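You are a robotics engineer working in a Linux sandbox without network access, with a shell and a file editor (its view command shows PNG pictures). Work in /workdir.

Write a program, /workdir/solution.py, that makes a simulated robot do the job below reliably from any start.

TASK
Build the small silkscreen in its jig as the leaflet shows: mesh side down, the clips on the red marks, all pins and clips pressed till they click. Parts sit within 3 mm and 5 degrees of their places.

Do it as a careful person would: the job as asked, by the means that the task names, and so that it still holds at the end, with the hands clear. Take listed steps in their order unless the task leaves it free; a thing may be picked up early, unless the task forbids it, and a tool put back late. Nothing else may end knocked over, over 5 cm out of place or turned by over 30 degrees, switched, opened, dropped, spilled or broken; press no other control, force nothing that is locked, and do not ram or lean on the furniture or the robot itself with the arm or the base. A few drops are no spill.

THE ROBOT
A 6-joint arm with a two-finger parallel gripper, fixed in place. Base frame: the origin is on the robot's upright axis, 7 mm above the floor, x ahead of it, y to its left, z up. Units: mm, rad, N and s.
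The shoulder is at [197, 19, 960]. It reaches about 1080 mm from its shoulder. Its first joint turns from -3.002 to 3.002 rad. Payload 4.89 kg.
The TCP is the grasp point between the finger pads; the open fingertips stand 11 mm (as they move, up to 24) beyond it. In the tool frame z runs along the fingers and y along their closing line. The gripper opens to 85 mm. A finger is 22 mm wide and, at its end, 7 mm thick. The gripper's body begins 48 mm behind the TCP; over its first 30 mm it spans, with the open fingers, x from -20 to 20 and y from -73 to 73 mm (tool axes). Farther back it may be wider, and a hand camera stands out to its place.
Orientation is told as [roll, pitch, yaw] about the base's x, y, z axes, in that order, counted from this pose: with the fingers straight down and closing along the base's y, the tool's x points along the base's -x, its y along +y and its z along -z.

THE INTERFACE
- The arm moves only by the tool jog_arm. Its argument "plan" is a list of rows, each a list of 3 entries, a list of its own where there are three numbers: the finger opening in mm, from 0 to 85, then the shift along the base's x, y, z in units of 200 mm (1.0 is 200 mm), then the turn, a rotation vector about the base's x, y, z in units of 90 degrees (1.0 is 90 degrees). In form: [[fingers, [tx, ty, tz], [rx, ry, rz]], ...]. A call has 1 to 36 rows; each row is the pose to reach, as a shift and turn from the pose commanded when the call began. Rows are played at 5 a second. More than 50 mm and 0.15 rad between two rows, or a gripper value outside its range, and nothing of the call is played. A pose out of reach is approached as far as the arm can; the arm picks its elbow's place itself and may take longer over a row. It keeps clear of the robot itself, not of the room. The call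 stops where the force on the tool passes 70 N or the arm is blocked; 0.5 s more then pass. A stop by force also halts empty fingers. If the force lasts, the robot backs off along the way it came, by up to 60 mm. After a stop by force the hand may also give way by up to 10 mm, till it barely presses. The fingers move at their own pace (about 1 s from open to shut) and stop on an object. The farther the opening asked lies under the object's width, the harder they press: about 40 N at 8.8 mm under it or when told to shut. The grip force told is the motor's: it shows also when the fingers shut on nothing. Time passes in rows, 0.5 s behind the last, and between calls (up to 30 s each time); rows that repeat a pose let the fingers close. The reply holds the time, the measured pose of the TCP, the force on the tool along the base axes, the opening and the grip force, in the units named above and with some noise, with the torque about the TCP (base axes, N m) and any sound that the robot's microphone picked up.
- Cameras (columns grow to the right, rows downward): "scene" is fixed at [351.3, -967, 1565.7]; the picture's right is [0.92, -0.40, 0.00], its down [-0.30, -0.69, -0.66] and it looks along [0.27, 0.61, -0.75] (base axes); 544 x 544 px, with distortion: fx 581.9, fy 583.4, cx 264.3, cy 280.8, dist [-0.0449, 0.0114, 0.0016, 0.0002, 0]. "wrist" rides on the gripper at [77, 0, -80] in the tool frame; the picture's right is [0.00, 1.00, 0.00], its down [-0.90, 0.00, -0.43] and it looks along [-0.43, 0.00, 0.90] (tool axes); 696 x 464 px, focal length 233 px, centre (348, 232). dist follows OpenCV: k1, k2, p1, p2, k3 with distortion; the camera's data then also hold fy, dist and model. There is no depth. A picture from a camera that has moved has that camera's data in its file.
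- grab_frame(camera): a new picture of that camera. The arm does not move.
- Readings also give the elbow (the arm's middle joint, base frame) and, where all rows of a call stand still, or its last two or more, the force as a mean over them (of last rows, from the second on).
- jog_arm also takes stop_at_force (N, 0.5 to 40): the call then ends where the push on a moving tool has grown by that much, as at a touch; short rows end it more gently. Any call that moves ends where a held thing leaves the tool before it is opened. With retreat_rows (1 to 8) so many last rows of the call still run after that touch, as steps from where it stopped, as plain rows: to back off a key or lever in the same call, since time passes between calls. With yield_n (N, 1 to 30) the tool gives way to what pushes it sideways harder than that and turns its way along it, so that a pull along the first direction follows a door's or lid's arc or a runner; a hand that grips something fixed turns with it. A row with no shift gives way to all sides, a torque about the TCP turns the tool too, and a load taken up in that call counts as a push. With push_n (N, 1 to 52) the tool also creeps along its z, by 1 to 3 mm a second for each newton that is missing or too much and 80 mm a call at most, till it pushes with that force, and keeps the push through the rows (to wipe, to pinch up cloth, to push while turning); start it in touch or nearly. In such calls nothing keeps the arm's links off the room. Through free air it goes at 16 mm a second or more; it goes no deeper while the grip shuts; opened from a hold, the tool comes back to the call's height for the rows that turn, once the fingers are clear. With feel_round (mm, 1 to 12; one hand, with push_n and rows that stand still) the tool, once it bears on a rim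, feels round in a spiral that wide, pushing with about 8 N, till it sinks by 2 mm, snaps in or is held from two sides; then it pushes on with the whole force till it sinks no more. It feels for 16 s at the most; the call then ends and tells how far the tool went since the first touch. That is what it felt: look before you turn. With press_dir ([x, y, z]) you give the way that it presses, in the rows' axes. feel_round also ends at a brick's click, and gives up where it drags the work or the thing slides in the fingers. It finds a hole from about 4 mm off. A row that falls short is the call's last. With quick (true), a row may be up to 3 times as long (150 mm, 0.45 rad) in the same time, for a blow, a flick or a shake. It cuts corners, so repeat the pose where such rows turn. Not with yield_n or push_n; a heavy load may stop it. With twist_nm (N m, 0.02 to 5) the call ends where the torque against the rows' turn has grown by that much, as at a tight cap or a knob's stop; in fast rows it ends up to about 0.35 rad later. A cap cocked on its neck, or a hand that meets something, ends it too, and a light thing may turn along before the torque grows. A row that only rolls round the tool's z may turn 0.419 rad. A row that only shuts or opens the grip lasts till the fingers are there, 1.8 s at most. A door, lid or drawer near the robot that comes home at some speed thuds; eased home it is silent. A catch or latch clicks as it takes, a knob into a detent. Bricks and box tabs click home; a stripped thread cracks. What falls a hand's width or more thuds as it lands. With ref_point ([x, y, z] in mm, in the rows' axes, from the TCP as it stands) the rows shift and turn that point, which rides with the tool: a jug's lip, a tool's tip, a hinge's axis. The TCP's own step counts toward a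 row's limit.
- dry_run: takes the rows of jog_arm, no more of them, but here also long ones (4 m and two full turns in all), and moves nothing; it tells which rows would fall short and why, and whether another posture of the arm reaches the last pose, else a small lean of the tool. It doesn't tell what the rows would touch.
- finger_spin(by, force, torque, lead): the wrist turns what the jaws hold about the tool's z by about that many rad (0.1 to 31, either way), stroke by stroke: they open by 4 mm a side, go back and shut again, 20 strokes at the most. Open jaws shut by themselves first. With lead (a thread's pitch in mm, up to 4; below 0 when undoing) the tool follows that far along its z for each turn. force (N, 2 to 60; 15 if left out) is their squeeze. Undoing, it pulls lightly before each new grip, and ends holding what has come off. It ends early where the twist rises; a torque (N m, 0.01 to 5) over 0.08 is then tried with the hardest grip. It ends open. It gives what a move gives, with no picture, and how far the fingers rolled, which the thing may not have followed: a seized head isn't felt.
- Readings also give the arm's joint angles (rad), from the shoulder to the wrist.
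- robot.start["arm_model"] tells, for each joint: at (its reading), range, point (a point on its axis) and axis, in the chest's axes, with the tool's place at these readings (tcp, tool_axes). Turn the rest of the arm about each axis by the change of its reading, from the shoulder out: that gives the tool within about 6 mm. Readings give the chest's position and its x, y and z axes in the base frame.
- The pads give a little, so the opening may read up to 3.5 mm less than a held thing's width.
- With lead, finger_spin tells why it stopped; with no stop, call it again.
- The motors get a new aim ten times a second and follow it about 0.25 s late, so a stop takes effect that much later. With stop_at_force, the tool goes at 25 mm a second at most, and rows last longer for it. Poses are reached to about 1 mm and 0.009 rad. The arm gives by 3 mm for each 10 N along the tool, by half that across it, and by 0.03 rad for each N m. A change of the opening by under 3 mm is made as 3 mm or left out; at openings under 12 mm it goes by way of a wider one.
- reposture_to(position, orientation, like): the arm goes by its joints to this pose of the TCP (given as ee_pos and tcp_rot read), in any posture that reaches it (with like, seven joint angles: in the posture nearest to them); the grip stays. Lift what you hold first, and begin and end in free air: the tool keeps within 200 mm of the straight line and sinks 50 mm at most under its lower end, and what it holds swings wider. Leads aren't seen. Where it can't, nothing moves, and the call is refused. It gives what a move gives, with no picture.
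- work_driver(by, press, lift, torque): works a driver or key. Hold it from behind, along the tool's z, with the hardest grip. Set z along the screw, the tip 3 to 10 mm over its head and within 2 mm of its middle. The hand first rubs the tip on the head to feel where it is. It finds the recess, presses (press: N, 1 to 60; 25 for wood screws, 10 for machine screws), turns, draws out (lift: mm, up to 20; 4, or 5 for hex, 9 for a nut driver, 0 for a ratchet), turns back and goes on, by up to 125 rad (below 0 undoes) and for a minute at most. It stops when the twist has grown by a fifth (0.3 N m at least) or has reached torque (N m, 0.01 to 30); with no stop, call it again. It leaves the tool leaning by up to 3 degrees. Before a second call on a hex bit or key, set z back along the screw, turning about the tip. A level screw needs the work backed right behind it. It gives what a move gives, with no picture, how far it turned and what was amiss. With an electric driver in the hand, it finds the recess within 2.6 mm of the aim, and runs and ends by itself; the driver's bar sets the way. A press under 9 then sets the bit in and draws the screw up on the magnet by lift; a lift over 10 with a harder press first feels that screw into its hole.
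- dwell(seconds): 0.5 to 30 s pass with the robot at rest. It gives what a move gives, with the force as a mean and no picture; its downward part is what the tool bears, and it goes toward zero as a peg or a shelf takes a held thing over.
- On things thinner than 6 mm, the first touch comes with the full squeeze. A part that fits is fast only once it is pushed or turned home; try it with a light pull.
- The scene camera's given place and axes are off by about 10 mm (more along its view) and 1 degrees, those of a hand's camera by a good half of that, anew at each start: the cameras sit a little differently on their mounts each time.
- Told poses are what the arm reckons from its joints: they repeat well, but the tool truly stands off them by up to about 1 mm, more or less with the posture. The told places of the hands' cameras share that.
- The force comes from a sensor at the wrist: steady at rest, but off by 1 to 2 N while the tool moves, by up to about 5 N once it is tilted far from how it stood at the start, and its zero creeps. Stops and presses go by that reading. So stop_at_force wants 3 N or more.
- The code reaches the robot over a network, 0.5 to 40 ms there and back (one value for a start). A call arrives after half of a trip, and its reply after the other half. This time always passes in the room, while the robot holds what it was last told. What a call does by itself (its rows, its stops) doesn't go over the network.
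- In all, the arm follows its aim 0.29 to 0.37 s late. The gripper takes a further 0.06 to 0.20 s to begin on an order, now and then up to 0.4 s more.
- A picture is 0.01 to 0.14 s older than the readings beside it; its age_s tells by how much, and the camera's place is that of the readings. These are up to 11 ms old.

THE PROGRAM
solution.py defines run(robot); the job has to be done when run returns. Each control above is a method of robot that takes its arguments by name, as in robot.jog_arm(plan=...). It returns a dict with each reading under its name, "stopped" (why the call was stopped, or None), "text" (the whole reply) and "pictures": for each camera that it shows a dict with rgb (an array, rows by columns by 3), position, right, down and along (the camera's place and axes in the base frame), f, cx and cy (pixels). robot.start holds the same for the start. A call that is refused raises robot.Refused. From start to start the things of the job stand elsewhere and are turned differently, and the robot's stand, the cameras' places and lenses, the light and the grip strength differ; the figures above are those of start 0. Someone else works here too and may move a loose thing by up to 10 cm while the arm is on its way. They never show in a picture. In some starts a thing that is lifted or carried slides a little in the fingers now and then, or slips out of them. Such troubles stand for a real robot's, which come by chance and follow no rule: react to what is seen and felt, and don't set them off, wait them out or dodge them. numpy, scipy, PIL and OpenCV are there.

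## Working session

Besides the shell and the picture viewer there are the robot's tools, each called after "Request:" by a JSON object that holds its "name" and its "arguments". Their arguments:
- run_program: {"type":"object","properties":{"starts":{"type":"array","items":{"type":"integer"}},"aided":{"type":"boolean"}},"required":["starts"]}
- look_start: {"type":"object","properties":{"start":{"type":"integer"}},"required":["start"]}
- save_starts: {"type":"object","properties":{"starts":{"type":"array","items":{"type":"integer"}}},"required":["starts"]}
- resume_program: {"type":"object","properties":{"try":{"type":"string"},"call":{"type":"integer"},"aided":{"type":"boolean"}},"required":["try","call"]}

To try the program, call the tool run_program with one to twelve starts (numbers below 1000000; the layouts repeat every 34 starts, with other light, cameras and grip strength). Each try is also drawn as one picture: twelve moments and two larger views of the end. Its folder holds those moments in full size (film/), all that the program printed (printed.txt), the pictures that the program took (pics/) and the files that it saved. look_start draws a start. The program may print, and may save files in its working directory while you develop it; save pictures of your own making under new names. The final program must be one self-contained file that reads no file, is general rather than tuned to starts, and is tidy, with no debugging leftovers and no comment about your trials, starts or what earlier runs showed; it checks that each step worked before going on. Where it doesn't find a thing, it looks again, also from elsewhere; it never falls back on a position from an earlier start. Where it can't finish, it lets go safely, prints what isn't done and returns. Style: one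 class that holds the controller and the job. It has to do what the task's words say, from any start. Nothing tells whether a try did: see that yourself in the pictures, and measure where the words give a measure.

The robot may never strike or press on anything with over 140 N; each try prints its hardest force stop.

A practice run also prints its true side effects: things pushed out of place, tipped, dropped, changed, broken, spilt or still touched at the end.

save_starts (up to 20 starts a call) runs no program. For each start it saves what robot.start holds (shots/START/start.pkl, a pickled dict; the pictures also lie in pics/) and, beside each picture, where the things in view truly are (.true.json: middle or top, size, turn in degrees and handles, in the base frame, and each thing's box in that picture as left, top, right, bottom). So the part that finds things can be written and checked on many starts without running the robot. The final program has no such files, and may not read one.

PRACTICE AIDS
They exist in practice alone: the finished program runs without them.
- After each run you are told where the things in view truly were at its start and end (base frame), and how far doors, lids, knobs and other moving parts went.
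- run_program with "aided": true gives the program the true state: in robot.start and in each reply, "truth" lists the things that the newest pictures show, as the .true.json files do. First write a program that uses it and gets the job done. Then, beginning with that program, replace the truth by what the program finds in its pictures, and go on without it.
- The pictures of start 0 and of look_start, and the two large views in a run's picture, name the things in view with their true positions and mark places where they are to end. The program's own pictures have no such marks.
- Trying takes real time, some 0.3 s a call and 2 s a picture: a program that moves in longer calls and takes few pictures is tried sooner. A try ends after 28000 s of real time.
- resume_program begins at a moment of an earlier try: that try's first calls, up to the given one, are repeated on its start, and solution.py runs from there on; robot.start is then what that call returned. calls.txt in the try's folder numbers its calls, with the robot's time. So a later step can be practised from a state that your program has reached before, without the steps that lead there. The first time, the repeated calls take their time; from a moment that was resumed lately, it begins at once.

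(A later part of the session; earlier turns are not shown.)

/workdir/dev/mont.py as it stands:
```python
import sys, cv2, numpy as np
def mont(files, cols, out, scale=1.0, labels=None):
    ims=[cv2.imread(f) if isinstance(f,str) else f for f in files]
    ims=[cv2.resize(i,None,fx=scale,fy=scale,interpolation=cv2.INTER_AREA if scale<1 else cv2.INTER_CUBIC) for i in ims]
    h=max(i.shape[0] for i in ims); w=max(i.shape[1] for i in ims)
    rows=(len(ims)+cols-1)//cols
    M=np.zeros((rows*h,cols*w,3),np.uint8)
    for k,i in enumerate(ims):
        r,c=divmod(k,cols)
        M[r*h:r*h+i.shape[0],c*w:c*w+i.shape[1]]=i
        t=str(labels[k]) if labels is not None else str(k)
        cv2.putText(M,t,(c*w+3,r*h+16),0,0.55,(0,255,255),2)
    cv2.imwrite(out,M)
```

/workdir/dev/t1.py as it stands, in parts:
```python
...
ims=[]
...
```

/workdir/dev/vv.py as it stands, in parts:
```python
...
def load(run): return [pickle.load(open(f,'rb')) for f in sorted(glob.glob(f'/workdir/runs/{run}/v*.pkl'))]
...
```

```bash
cd /workdir; sed 's/  */ /g' runs/008_start0/printed.txt
```

```text
[0. 0. 0.] [0. 0. 0.] | [0. 0. 0.1] [0. 0. 0.] [0. 0. 0. 0. 0. 0.]
[0. 0. 0.] [0. 0. 2.] | [0. 0. 0.1] [0. 0. 0.] [0. 0. 0. 0. 0. 0.]
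[0. 0. 0.] [0. 0. 4.] | [-0.1 0. 0.1] [ 0. 0. 11.] [ 0. 0. 0. 0. 0. -8.]
[0. 0. 0.] [0. 0. 6.] | [0. 0. 0.1] [0. 0. 9.] [ 0. 0. 0. 0. 0. -8.]
[0. 0. 0.] [0. 0. 8.] | [0. 0. 0.1] [0. 0. 9.] [ 0. 0. 0. 0. 0. -8.]
[0. 0. 0.] [ 0. 0. 10.] | [0. 0. 0.1] [0. 0. 9.] [ 0. 0. 0. 0. 0. -8.]
[0. 0. 0.] [ 0. 0. 12.] | [0. 0. 0.1] [0. 0. 9.] [ 0. 0. 0. 0. 0. -8.]
[0. 0. 0.] [ 0. 0. 14.] | [0. 0. 0.1] [ 0. 0. 18.] [ 0. 0. 0. 0. 0. -17.]
[0. 0. 0.] [ 0. 0. 12.] | [0. 0. 0.1] [ 0. 0. 18.] [ 0. 0. 0. 0. 0. -17.]
[0. 0. 0.] [ 0. 0. 10.] | [0. 0. 0.1] [0. 0. 9.] [ 0. 0. 0. 0. 0. -8.]
[0. 0. 0.] [0. 0. 8.] | [0. 0. 0.1] [0. 0. 9.] [ 0. 0. 0. 0. 0. -8.]
[0. 0. 0.] [0. 0. 6.] | [0. 0. 0.1] [0. 0. 9.] [ 0. 0. 0. 0. 0. -8.]
[0. 0. 0.] [0. 0. 4.] | [0. 0. 0.1] [0. 0. 9.] [ 0. 0. 0. 0. 0. -8.]
[0. 0. 0.] [0. 0. 2.] | [0. 0. 0.1] [0. 0. 9.] [ 0. 0. 0. 0. 0. -8.]
[0. 0. 0.] [0. 0. 0.] | [0. 0. 0.1] [0. 0. 0.] [0. 0. 0. 0. 0. 0.]
[0. 0. 0.] [ 0. 0. -2.] | [0. 0. 0.1] [0. 0. 0.] [0. 0. 0. 0. 0. 0.]
[0.25 0. 0. ] [ 0. 0. -2.] | [0. 0. 0.1] [0. 0. 0.] [0. 0. 0. 0. 0. 0.]
[0.5 0. 0. ] [ 0. 0. -2.] | [0. 0. 0.1] [0. 0. 0.] [0. 0. 0. 0. 0. 0.]
[0.75 0. 0. ] [ 0. 0. -2.] | [ 1.1 -0.2 0.1] [0. 0. 0.] [ 1. 2. -4. -2. 0. 0.]
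[1. 0. 0.] [ 0. 0. -2.] | [ 1.1 -0.3 0.1] [0. 0. 0.] [ 1. 2. -4. -2. 0. 0.]
[1.25 0. 0. ] [ 0. 0. -2.] | [ 1.1 -0.3 0.1] [0. 0. 0.] [ 1. 2. -4. -2. 0. 0.]
[1.5 0. 0. ] [ 0. 0. -2.] | [ 1.1 -0.3 0.1] [0. 0. 0.] [ 1. 2. -4. -2. 0. 0.]
[1.75 0. 0. ] [ 0. 0. -2.] | [ 1.1 -0.3 0.1] [0. 0. 0.] [ 1. 2. -4. -2. 0. 0.]
[1.5 0. 0. ] [ 0. 0. -2.] | [ 1.1 -0.3 0.1] [0. 0. 0.] [ 1. 2. -4. -2. 0. 0.]
[1.25 0. 0. ] [ 0. 0. -2.] | [ 1.1 -0.3 0.1] [0. 0. 0.] [ 1. 2. -4. -2. 0. 0.]
[1. 0. 0.] [ 0. 0. -2.] | [ 1.1 -0.3 0.1] [0. 0. 0.] [ 1. 2. -4. -2. 0. 0.]
[0.75 0. 0. ] [ 0. 0. -2.] | [ 1.1 -0.3 0.1] [0. 0. 0.] [ 1. 2. -4. -2. 0. 0.]
[0.5 0. 0. ] [ 0. 0. -2.] | [ 1.1 -0.3 0.1] [0. 0. 0.] [ 1. 2. -4. -2. 0. 0.]
[0.25 0. 0. ] [ 0. 0. -2.] | [ 0.1 -0.2 0.2] [-0. -2. 0.] [0. 0. 0. 0. 0. 0.]
[0. 0. 0.] [ 0. 0. -2.] | [ 0.1 -0.2 0.1] [0. 0. 0.] [0. 0. 0. 0. 0. 0.]
[0. 0. 0.] [ 2. 0. -2.] | [ 0.1 -0.2 0.1] [0. 0. 0.] [0. 0. 0. 0. 0. 0.]
[0. 0. 0.] [ 4. 0. -2.] | [ 0.1 -0.2 0.1] [0. 0. 0.] [0. 0. 0. 0. 0. 0.]
[0. 0. 0.] [ 6. 0. -2.] | [ 0.1 -0.2 0.1] [0. 0. 0.] [0. 0. 0. 0. 0. 0.]
[0. 0. 0.] [ 8. 0. -2.] | [ 0. -0.3 0.1] [ 8. -3. 0.] [-2. 2. -2. -5. -9. -3.]
[0. 0. 0.] [10. 0. -2.] | [ 0.1 -0.2 0.1] [ 8. -3. 0.] [-2. 2. -2. -5. -9. -3.]
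[0. 0. 0.] [ 8. 0. -2.] | [ 0.1 -0.2 0.1] [ 8. -3. 0.] [-2. 2. -2. -5. -9. -3.]
[0. 0. 0.] [ 6. 0. -2.] | [ 0.1 -0.3 0.1] [ 8. -3. 0.] [-2. 2. -2. -5. -9. -3.]
[0. 0. 0.] [ 4. 0. -2.] | [ 0.2 -0.2 0.2] [-0. -2. 0.] [0. 0. 0. 0. 0. 0.]
[0. 0. 0.] [ 2. 0. -2.] | [ 0.1 -0.2 0.2] [0. 0. 0.] [0. 0. 0. 0. 0. 0.]
[0. 0. 0.] [ 0. 0. -2.] | [ 0.1 -0.2 0.2] [0. 0. 0.] [0. 0. 0. 0. 0. 0.]
[ 0. 0. -2.] [ 0. 0. -2.] | [ 0.3 -0.1 -1.2] [-0. -2. 0.] [0. 2. 1. 3. 0. 0.]
[ 0. 0. -4.] [ 0. 0. -2.] | [ 0.2 -0.1 -3.7] [-0. -2. 0.] [0. 6. 3. 7. 0. 0.]
[ 0. 0. -6.] [ 0. 0. -2.] | [ 0.3 -0.1 -5.6] [0. 0. 0.] [ 0. 9. 5. 10. 0. 0.]
[ 0. 0. -8.] [ 0. 0. -2.] | [ 0.2 0.2 -7.7] [0. 0. 0.] [ 0. 11. 5. 16. 0. 0.]
[ 0. 0. -10.] [ 0. 0. -2.] | [ 0.2 -0.2 -9.8] [0. 0. 0.] [ 0. 14. 7. 19. 0. 0.]
[ 0. 0. -12.] [ 0. 0. -2.] | [ 0.2 0.3 -12. ] [0. 0. 0.] [ 0. 16. 8. 23. 0. 0.]
[ 0. 0. -14.] [ 0. 0. -2.] | [ 0.3 -0.2 -13. ] [0. 0. 0.] [ 0. 18. 10. 26. 0. 0.]
[ 0. 0. -16.] [ 0. 0. -2.] | [ 0.6 -0.2 -15.3] [0. 0. 0.] [ 0. 20. 10. 30. 0. 0.]
[ 0. 0. -14.] [ 0. 0. -2.] | [ 0.5 0. -13.3] [0. 0. 0.] [ 0. 18. 10. 26. 0. 0.]
[ 0. 0. -12.] [ 0. 0. -2.] | [ 0.4 -0.1 -11.6] [-0. -2. 0.] [ 1. 16. 8. 24. 0. 0.]
[ 0. 0. -10.] [ 0. 0. -2.] | [ 0.5 0. -9.7] [-0. -2. 0.] [ 1. 13. 7. 19. 0. 0.]
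```

```bash
cd /workdir; df -h . | tail -1; du -sh runs; mkdir -p src; cat > src/a_head.py <<'E'
"""Builds the small silkscreen in its jig: long bars, short bars, pins, mesh panel, clips.

Units are mm, rad and N. Poses are 4 x 4 matrices in the robot's base frame. The jig's frame
has its origin in the middle of the board's top, x along the long bars and y away from the robot.
"""
import itertools
from types import SimpleNamespace

import cv2
import numpy as np
from scipy.spatial.transform import Rotation

X, Y, Z = np.eye(3)
SIGNS = (1, -1)
CORNERS = list(itertools.product(SIGNS, SIGNS))
DOWN = np.diag([-1.0, 1.0, -1.0])

BENCH_GUESS = 735.0
BOARD, RACK_HEIGHT, BAR_HEIGHT, CLIP_HEIGHT = 9.0, 16.0, 20.0, 14.7
RACK_AT = (-10.0, -165.0)


def rot(vector):
    return cv2.Rodrigues(np.asarray(vector, float))[0]


def rotvec(matrix):
    return Rotation.from_matrix(matrix[:3, :3]).as_rotvec()


def pose(position=(0, 0, 0), turn=(0, 0, 0)):
    """A pose from a position and a rotation vector or matrix."""
    out = np.eye(4)
    out[:3, :3] = turn if np.ndim(turn) == 2 else rot(turn)
    out[:3, 3] = position
    return out


def inverse(frame):
    return pose(-frame[:3, :3].T @ frame[:3, 3], frame[:3, :3].T)


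def apply(frame, points):
    return np.asarray(points, float) @ frame[:3, :3].T + frame[:3, 3]


def shifted(frame, shift):
    return pose(frame[:3, 3] + shift, frame[:3, :3])


def heading(frame, axis=0):
    return np.arctan2(frame[1, axis], frame[0, axis])


def wrap(angle):
    return (angle + np.pi) % (2 * np.pi) - np.pi


def unit(vectors):
    return vectors / np.maximum(np.linalg.norm(vectors, axis=-1, keepdims=True), 1e-9)


def norm(vector):
    return float(np.linalg.norm(vector))
E
cat > dev/t2.py <<'E'
import sys,pickle,time; sys.path.insert(0,'/workdir/dev')
exec(open('/workdir/src/a_head.py').read())
from mont import mont
def mkview(c):
    return SimpleNamespace(rgb=c['rgb'],cam=pose(c['position'],np.array([c['right'],c['down'],c['along']]).T),f=np.array([c['f'],c.get('fy',c['f'])]),c=np.array([c['cx'],c['cy']]),dist=c.get('dist'))
def project(v,P):
    Q=apply(inverse(v.cam),P); n=Q[...,:2]/np.maximum(Q[...,2:],1.0)
    if v.dist is not None:
        r2=np.minimum((n**2).sum(-1,keepdims=True),1.0); n=n*(1+v.dist[0]*r2+v.dist[1]*r2**2)
    return n*v.f+v.c
def rectify(v,img,frame,xs,ys):
    G=np.dstack([*np.meshgrid(xs,ys),np.zeros((len(ys),len(xs)))]); u=project(v,apply(frame,G)).astype(np.float32)
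    ok=(u[...,0]>0)&(u[...,1]>0)&(u[...,0]<img.shape[1]-1)&(u[...,1]<img.shape[0]-1)
    return cv2.remap(img,u[...,0],u[...,1],cv2.INTER_LINEAR,borderMode=cv2.BORDER_REPLICATE),ok
def find(v,step=4.0):
    L=np.log(cv2.GaussianBlur(v.rgb.astype(np.float32),(0,0),0.7)+8)
    xs=np.arange(-1100,1101,step)
    I,ok=rectify(v,L,pose([0,0,BENCH_GUESS+15]),xs,xs)
    green=I[...,1]-I[...,0]; warm=I[...,0]-I[...,2]
    k=np.arange(-170,171,step); best=(-9,)
    gx,gy=np.meshgrid(k,k)
    for a in np.arange(0,np.pi,np.radians(4)):
        u,w=abs(gx*np.cos(a)+gy*np.sin(a)),abs(-gx*np.sin(a)+gy*np.cos(a))
        board=(u<122)&(w<97); guide=(u<119)&(w<94)&(u>75)&(w>50)&((u>106)|(w>81)); near=(u<134)&(w<109)
        sc=[]
        su,sw=gx*np.cos(a)+gy*np.sin(a),-gx*np.sin(a)+gy*np.cos(a)
        for s,t in CORNERS:
            q=(su*s>0)&(sw*t>0); wood=q&(u<104)&(w<79)&(u>50)&(w>25)
            K=(guide&q)/(guide&q).sum()-wood/wood.sum()
            sc.append(cv2.filter2D(green,-1,K.astype(np.float32)))
        S=np.min(sc,0)*ok
        i=np.unravel_index(S.argmax(),S.shape)
        if S[i]>best[0]: best=(S[i],xs[i[1]],xs[i[0]],a)
        allS=S if a==0 else np.maximum(allS,S)
    gx,gy=np.meshgrid(xs,xs); second=allS[np.hypot(gx-best[1],gy-best[2])>60].max()
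    return best,second
if __name__=='__main__':
  out={}
  for s in range(34):
    d=pickle.load(open(f'shots/{s}/start.pkl','rb')); v=mkview(d['pictures']['scene']); t=time.time()
    b,sec=find(v); print(s,np.round(b,3),round(float(sec),3),round(time.time()-t,1)); out[s]=b
  pickle.dump(out,open('dev/jigs.pkl','wb'))
E
python3 dev/t2.py
```

```text
/dev/vda        252G  1.7G   80G   2% /
163M	runs
0 [ 3.920e-01  7.000e+02 -3.920e+02  1.676e+00] 0.169 2.0
1 [4.14e-01 5.04e+02 5.76e+02 7.00e-02] 0.207 2.0
2 [ 3.150e-01  6.120e+02 -5.800e+02  1.466e+00] 0.197 1.9
3 [ 3.050e-01  6.040e+02 -5.480e+02  1.606e+00] 0.213 2.0
4 [ 3.220e-01  6.320e+02 -5.120e+02  1.676e+00] 0.242 2.1
5 [3.33e-01 4.24e+02 6.12e+02 1.40e-01] 0.185 2.0
6 [4.12e-01 4.56e+02 5.92e+02 0.00e+00] 0.174 2.1
7 [3.610e-01 7.360e+02 4.400e+01 1.536e+00] 0.332 2.0
8 [ 2.970e-01  6.840e+02 -4.480e+02  1.606e+00] 0.18 2.0
9 [ 4.050e-01  6.320e+02 -5.440e+02  1.536e+00] 0.169 2.0
10 [ 3.020e-01  6.920e+02 -4.840e+02  1.676e+00] 0.202 2.0
11 [ 3.59e-01  4.72e+02 -1.10e+03  0.00e+00] 0.316 1.9
12 [3.51e-01 5.84e+02 5.64e+02 0.00e+00] 0.228 2.0
13 [3.76e-01 4.28e+02 5.48e+02 0.00e+00] 0.188 2.0
14 [ 3.380e-01  5.800e+02 -6.520e+02  1.536e+00] 0.269 2.0
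15 [ 3.210e-01  6.520e+02 -4.600e+02  1.606e+00] 0.165 2.0
16 [ 2.710e-01  5.840e+02 -5.360e+02  1.536e+00] 0.195 2.0
17 [ 3.460e-01  6.360e+02 -5.560e+02  1.536e+00] 0.183 2.0
18 [ 2.480e-01  6.640e+02 -5.600e+02  1.466e+00] 0.133 2.0
19 [ 2.830e-01  6.160e+02 -6.520e+02  1.536e+00] 0.226 2.0
20 [ 3.630e-01  6.040e+02 -5.320e+02  1.606e+00] 0.202 2.0
21 [ 3.530e-01  6.560e+02 -4.920e+02  1.466e+00] 0.305 2.0
22 [ 3.68e-01  5.76e+02 -5.40e+02  8.38e-01] 0.225 2.0
23 [2.69e-01 4.76e+02 5.76e+02 0.00e+00] 0.181 2.0
24 [3.01e-01 3.44e+02 6.40e+02 7.00e-02] 0.197 2.1
25 [ 3.540e-01  6.720e+02 -4.080e+02  1.606e+00] 0.161 2.1
26 [ 2.580e-01  7.720e+02 -4.600e+02  1.676e+00] 0.165 2.0
27 [ 3.620e-01  6.840e+02 -4.200e+02  1.606e+00] 0.171 2.0
28 [ 3.390e-01  6.200e+02 -5.600e+02  1.536e+00] 0.154 2.0
29 [ 2.290e-01  7.320e+02 -5.400e+02  1.536e+00] 0.186 2.0
30 [ 2.670e-01  5.680e+02 -4.920e+02  1.536e+00] 0.218 2.0
31 [ 3.86e-01  1.10e+03 -2.04e+02  0.00e+00] 0.303 2.0
32 [ 3.540e-01  6.360e+02 -5.880e+02  1.466e+00] 0.255 2.0
33 [ 3.680e-01  5.720e+02 -6.160e+02  1.466e+00] 0.234 2.0
```

```bash
cd /workdir; python3 - <<'E'
import re
s=open('dev/t2.py').read()
a=s.index('def find'); b=s.index("if __name__")
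s=s[:a]+'''def find(v,step=4.0):
    L=np.log(cv2.GaussianBlur(v.rgb.astype(np.float32),(0,0),0.7)+8)
    xs=np.arange(-1100,1101,step)
    I,ok=rectify(v,L,pose([0,0,BENCH_GUESS+15]),xs,xs)
    green=(I[...,1]-I[...,0])*ok; warm=(I[...,0]-I[...,2])*ok
    k=np.arange(-140,141,step); best=(-9,)
    gx,gy=np.meshgrid(k,k)
    mean=lambda im,m: cv2.filter2D(im,-1,(m/m.sum()).astype(np.float32))
    for a in np.arange(0,np.pi,np.radians(4)):
        su,sw=gx*np.cos(a)+gy*np.sin(a),-gx*np.sin(a)+gy*np.cos(a); u,w=abs(su),abs(sw)
        guide=(u<119)&(w<94)&(u>75)&(w>50)&((u>106)|(w>81)); wood=(u<100)&(w<75)
        inner=mean(green,wood); spread=np.sqrt(np.maximum(mean(green**2,wood)-inner**2,0))
        S=np.min([mean(green,guide&(su*s>0)&(sw*t>0)) for s,t in CORNERS],0)-inner-2*spread
        S=np.minimum(S,mean(warm,wood)-mean(warm,guide))*(mean(ok.astype(np.float32),wood|guide)>0.97)
        i=np.unravel_index(S.argmax(),S.shape)
        if S[i]>best[0]: best=(S[i],xs[i[1]],xs[i[0]],a)
        allS=S if a==0 else np.maximum(allS,S)
    gx,gy=np.meshgrid(xs,xs); second=allS[np.hypot(gx-best[1],gy-best[2])>60].max()
    return best,second
if __name__=='__main__':
  out={}; ims=[]; np.set_printoptions(suppress=True)
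  for s in range(34):
    d=pickle.load(open(f'shots/{s}/start.pkl','rb')); v=mkview(d['pictures']['scene']); t=time.time()
    b,sec=find(v); print(s,np.round(b,2),round(float(sec),2),end='; ')
    a=b[3] if (rot(Z*b[3])@Y)@[b[1]-60,b[2],0]>0 else b[3]-np.pi
    out[s]=F=pose([b[1],b[2],750],Z*a)
    ims.append(rectify(v,v.rgb[:,:,::-1].copy(),F,np.arange(-450,520,3.),np.arange(250,-330,-3.))[0])
  mont(ims,6,'view/a.png')
  pickle.dump(out,open('dev/jigs.pkl','wb'))
  import json
  for nm in ['long','short','pin','clip','mesh']:
    P=np.array([apply(inverse(out[s]),x['centre']) for s in range(34) for x in json.load(open(f'shots/{s}/pics/000_scene.true.json'))['things'] if nm in x['name']]); print(); print(nm,P.min(0).round(),P.max(0).round(),end='')
'''
open('dev/t2.py','w').write(s)
E
python3 dev/t2.py
```

```text
0 [   0.35  700.   -396.      1.68] 0.0; 1 [  0.4  500.   572.     0.07] -0.0; 2 [   0.27  612.   -580.      1.47] 0.03; 3 [   0.27  604.   -552.      1.61] 0.03; 4 [   0.28  632.   -512.      1.68] 0.08; 5 [  0.31 424.   608.     0.14] -0.0; 6 [  0.35 456.   588.     0.  ] 0.03; 7 [  0.32 736.    40.     1.54] 0.14; 8 [   0.27  680.   -452.      1.61] 0.1; 9 [   0.34  628.   -544.      1.54] 0.02; 10 [   0.27  692.   -488.      1.68] 0.02; 11 [   0.3   556.   -660.      1.47] -0.0; 12 [  0.28 580.   560.     0.  ] 0.05; 13 [  0.32 424.   548.     0.  ] 0.01; 14 [   0.31  576.   -652.      1.54] -0.0; 15 [   0.29  652.   -464.      1.61] 0.04; 16 [   0.22  580.   -540.      1.61] -0.0; 17 [   0.27  636.   -556.      1.54] 0.06; 18 [   0.23  660.   -560.      1.54] -0.0; 19 [   0.24  616.   -652.      1.54] 0.0; 20 [   0.32  600.   -532.      1.61] 0.03; 21 [   0.32  652.   -496.      1.47] 0.04; 22 [   0.34  572.   -544.      0.84] 0.09; 23 [  0.24 472.   576.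     0.  ] -0.0; 24 [  0.24 344.   640.     0.07] 0.07; 25 [   0.35  672.   -412.      1.61] 0.09; 26 [   0.22  772.   -460.      1.68] 0.0; 27 [   0.34  680.   -420.      1.61] 0.0; 28 [   0.3   620.   -564.      1.54] 0.09; 29 [   0.2   732.   -540.      1.54] 0.13; 30 [   0.24  568.   -496.      1.54] 0.12; 31 [  0.21 384.   620.     0.07] 0.05; 32 [   0.33  636.   -592.      1.47] 0.09; 33 [   0.3   572.   -620.      1.47] 0.01; 
long [-340. -205.  -10.] [ 22. 127.   8.]
short [-349. -278.  -10.] [-5. 79.  8.]
pin [-351. -267.  -13.] [294. 126.   6.]
clip [-171. -258.  -12.] [337. 111.   6.]
mesh [170. -78. -10.] [292. 120.   8.]
```

View /workdir/view/a.png

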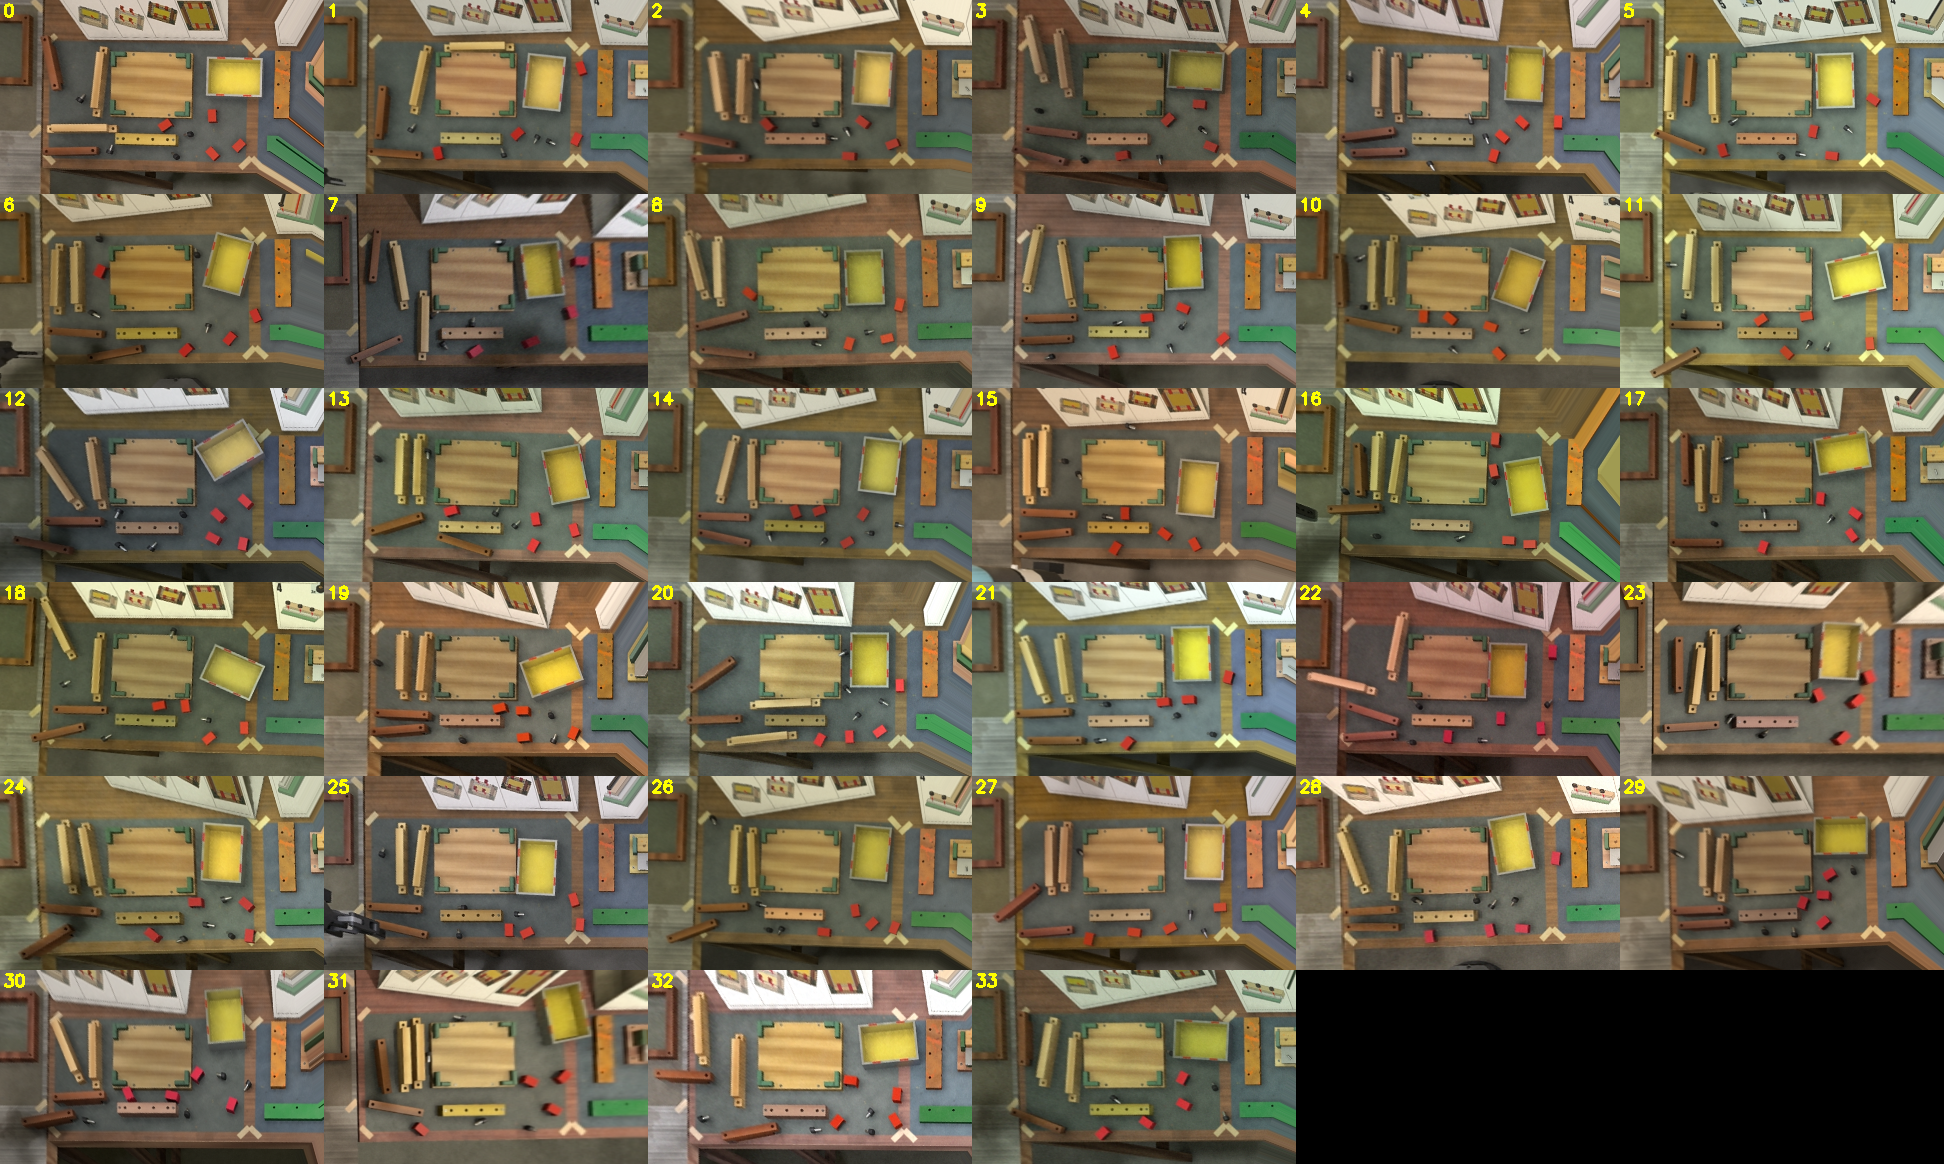

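```bash
cd /workdir; ls; ls dev src runs; cat src/a_head.py; cat dev/base.py
```

```text
dev
pics
runs
shots
solution.py
src
start0
view
dev:
ba.py
base.py
jig0.pkl
jigs.pkl
meas.py
meas2.py
mont.py
t1.py
t2.py
vv.py
x1.py
x2.py
x3.py
x4.py

runs:
002_start1
004_start0
005_start0
006_start0
007_start0
008_start0

src:
a_head.py
"""Builds the small silkscreen in its jig: long bars, short bars, pins, mesh panel, clips.

Units are mm, rad and N. Poses are 4 x 4 matrices in the robot's base frame. The jig's frame
has its origin in the middle of the board's top, x along the long bars and y away from the robot.
"""
import itertools
from types import SimpleNamespace

import cv2
import numpy as np
from scipy.spatial.transform import Rotation

X, Y, Z = np.eye(3)
SIGNS = (1, -1)
CORNERS = list(itertools.product(SIGNS, SIGNS))
DOWN = np.diag([-1.0, 1.0, -1.0])

BENCH_GUESS = 735.0
BOARD, RACK_HEIGHT, BAR_HEIGHT, CLIP_HEIGHT = 9.0, 16.0, 20.0, 14.7
RACK_AT = (-10.0, -165.0)


def rot(vector):
    return cv2.Rodrigues(np.asarray(vector, float))[0]


def rotvec(matrix):
    return Rotation.from_matrix(matrix[:3, :3]).as_rotvec()


def pose(position=(0, 0, 0), turn=(0, 0, 0)):
    """A pose from a position and a rotation vector or matrix."""
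    out = np.eye(4)
    out[:3, :3] = turn if np.ndim(turn) == 2 else rot(turn)
    out[:3, 3] = position
    return out


def inverse(frame):
    return pose(-frame[:3, :3].T @ frame[:3, 3], frame[:3, :3].T)


def apply(frame, points):
    return np.asarray(points, float) @ frame[:3, :3].T + frame[:3, 3]


def shifted(frame, shift):
    return pose(frame[:3, 3] + shift, frame[:3, :3])


def heading(frame, axis=0):
    return np.arctan2(frame[1, axis], frame[0, axis])


def wrap(angle):
    return (angle + np.pi) % (2 * np.pi) - np.pi


def unit(vectors):
    return vectors / np.maximum(np.linalg.norm(vectors, axis=-1, keepdims=True), 1e-9)


def norm(vector):
    return float(np.linalg.norm(vector))
import numpy as np, cv2, pickle, time, os
from scipy.spatial.transform import Rotation as Rot
DOWN = np.diag([-1.0, 1.0, -1.0])
def rot(v): return Rot.from_rotvec(np.asarray(v, float)).as_matrix()
def rvec(R): return Rot.from_matrix(R).as_rotvec()
def rz(a): return rot([0, 0, a])
def wrap(a): return (a + np.pi) % (2 * np.pi) - np.pi
def tool(yaw, pitch=0.0, roll=0.0):
    return rz(yaw) @ rot([0, -pitch, 0]) @ rot([roll, 0, 0]) @ DOWN
def ik(p,R):
    z=R[:,2]; W=p-242*z-np.array([60,0,960.])
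    d=np.hypot(W[0],W[1]); q1=np.arctan2(W[1],W[0])-np.arcsin(134/d)
    r=np.array([np.cos(q1),np.sin(q1),0]); l=np.array([-np.sin(q1),np.cos(q1),0])
    e=np.cross(z,l); e/=np.linalg.norm(e)
    A=W-100*e; rho,h=A@r,A[2]; D=np.hypot(rho,h)
    q3=np.arccos(np.clip((D*D-425**2-392**2)/(2*425*392),-1,1))
    q2=np.arctan2(rho,h)-np.arctan2(392*np.sin(q3),425+392*np.cos(q3))
    q4=q2+q3+np.pi/2-np.arctan2(e@r,e[2])
    return np.array([q1,q2,q3,q4,np.arccos(z@l),np.arctan2(e@R[:,1],-e@R[:,0])]),D
def split(p, R):
    ax = np.cross([0, 0, -1.0], R[:, 2]); n = np.linalg.norm(ax)
    t = ax / max(n, 1e-9) * np.arctan2(n, -R[2, 2])
    Y = rot(-t) @ R @ DOWN; yaw = np.arctan2(Y[1, 0], Y[0, 0])
    q = ik(p, R)[0]; ref = q[0] - q[5]
    return t, ref + wrap(yaw - ref)
class Arm:
    def __init__(s, robot):
        s.r = robot; s.take(robot.start); s.g = 85.0; s.n = 0
    def take(s, o):
        s.o = o
        if 'ee_pos' in o:
            s.p = np.array(o['ee_pos'], float); s.R = Rot.from_euler('xyz', o['tcp_rot']).as_matrix() @ DOWN
        return o
    def move(s, p, R=None, g=None, step=45.0, turn=0.13, hold=0, **kw):
        R = s.R if R is None else R; p = np.asarray(p, float)
        s.g = g = s.g if g is None else g
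        q, D = ik(p, R)
        if D > 811 or abs(q[5]) > 3.0: print('unreachable', p, q, D); return None
        while True:
            t0, y0 = split(s.p, s.R); t1, y1 = split(p, R)
            n = max(1, int(np.ceil(max(np.linalg.norm(p - s.p) / step, (np.linalg.norm(t1 - t0) + abs(y1 - y0)) / turn))))
            m = min(n, 36 - hold, int(2.8 * n / max(np.linalg.norm(t1 - t0) + abs(y1 - y0), 1e-6)))
            plan = []
            for k in range(1, m + 1):
                f = k / n
                Rk = rot(t0 + f * (t1 - t0)) @ rz(y0 + f * (y1 - y0)) @ DOWN
                plan.append([float(g), ((p - s.p) * f / 200).tolist(), (rvec(Rk @ s.R.T) / (np.pi / 2)).tolist()])
            if m == n: plan += [plan[-1]] * hold
            o = s.take(s.r.jog_arm(plan=plan, **kw))
            if o['stopped']: print('stopped', o['stopped']); return o
            if m == n: return o
    def grip(s, g, hold=0, **kw):
        s.g = g
        return s.take(s.r.jog_arm(plan=[[float(g), [0, 0, 0], [0, 0, 0]]] * (1 + hold), **kw))
    def snap(s, cam='wrist', tag=''):
        o = s.r.grab_frame(camera=cam)
        pic = o['pictures'][cam]
        rec = dict(pic=pic, p=s.p.copy(), R=s.R.copy(), tag=tag, o={k: v for k, v in o.items() if k != 'pictures'}, g=s.o.get('width'))
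        pickle.dump(rec, open('v%02d.pkl' % s.n, 'wb')); s.n += 1
        return pic
    def brief(s): return ' | '.join(l for l in s.o['text'].split('\n') if not l.startswith(('chest', 'elbow', 'joint')))
    def fine(s, p, R, n=6, tol=0.2, rtol=0.003, verbose=False, **kw):
        for k in range(n):
            s.move(p, R, hold=1, **kw)
            e, w = s.p - p, rvec(s.R @ R.T)
            if verbose: print('   fine', k, e, w)
            if s.o['stopped'] or (np.linalg.norm(e) < tol and np.linalg.norm(w) < rtol): break
UP = np.array([0, 0, 1.0])
np.set_printoptions(precision=4, suppress=True)
def tip(w): return 11 - 44 + np.sqrt(57.5 ** 2 - (w / 2 - 5.7) ** 2)
JA = np.radians(-85.34); T = 732.7
def J(x, y, z): return np.array([695.27, -395.4, T + 9]) + rz(JA) @ np.array([x, y, z], float)
```

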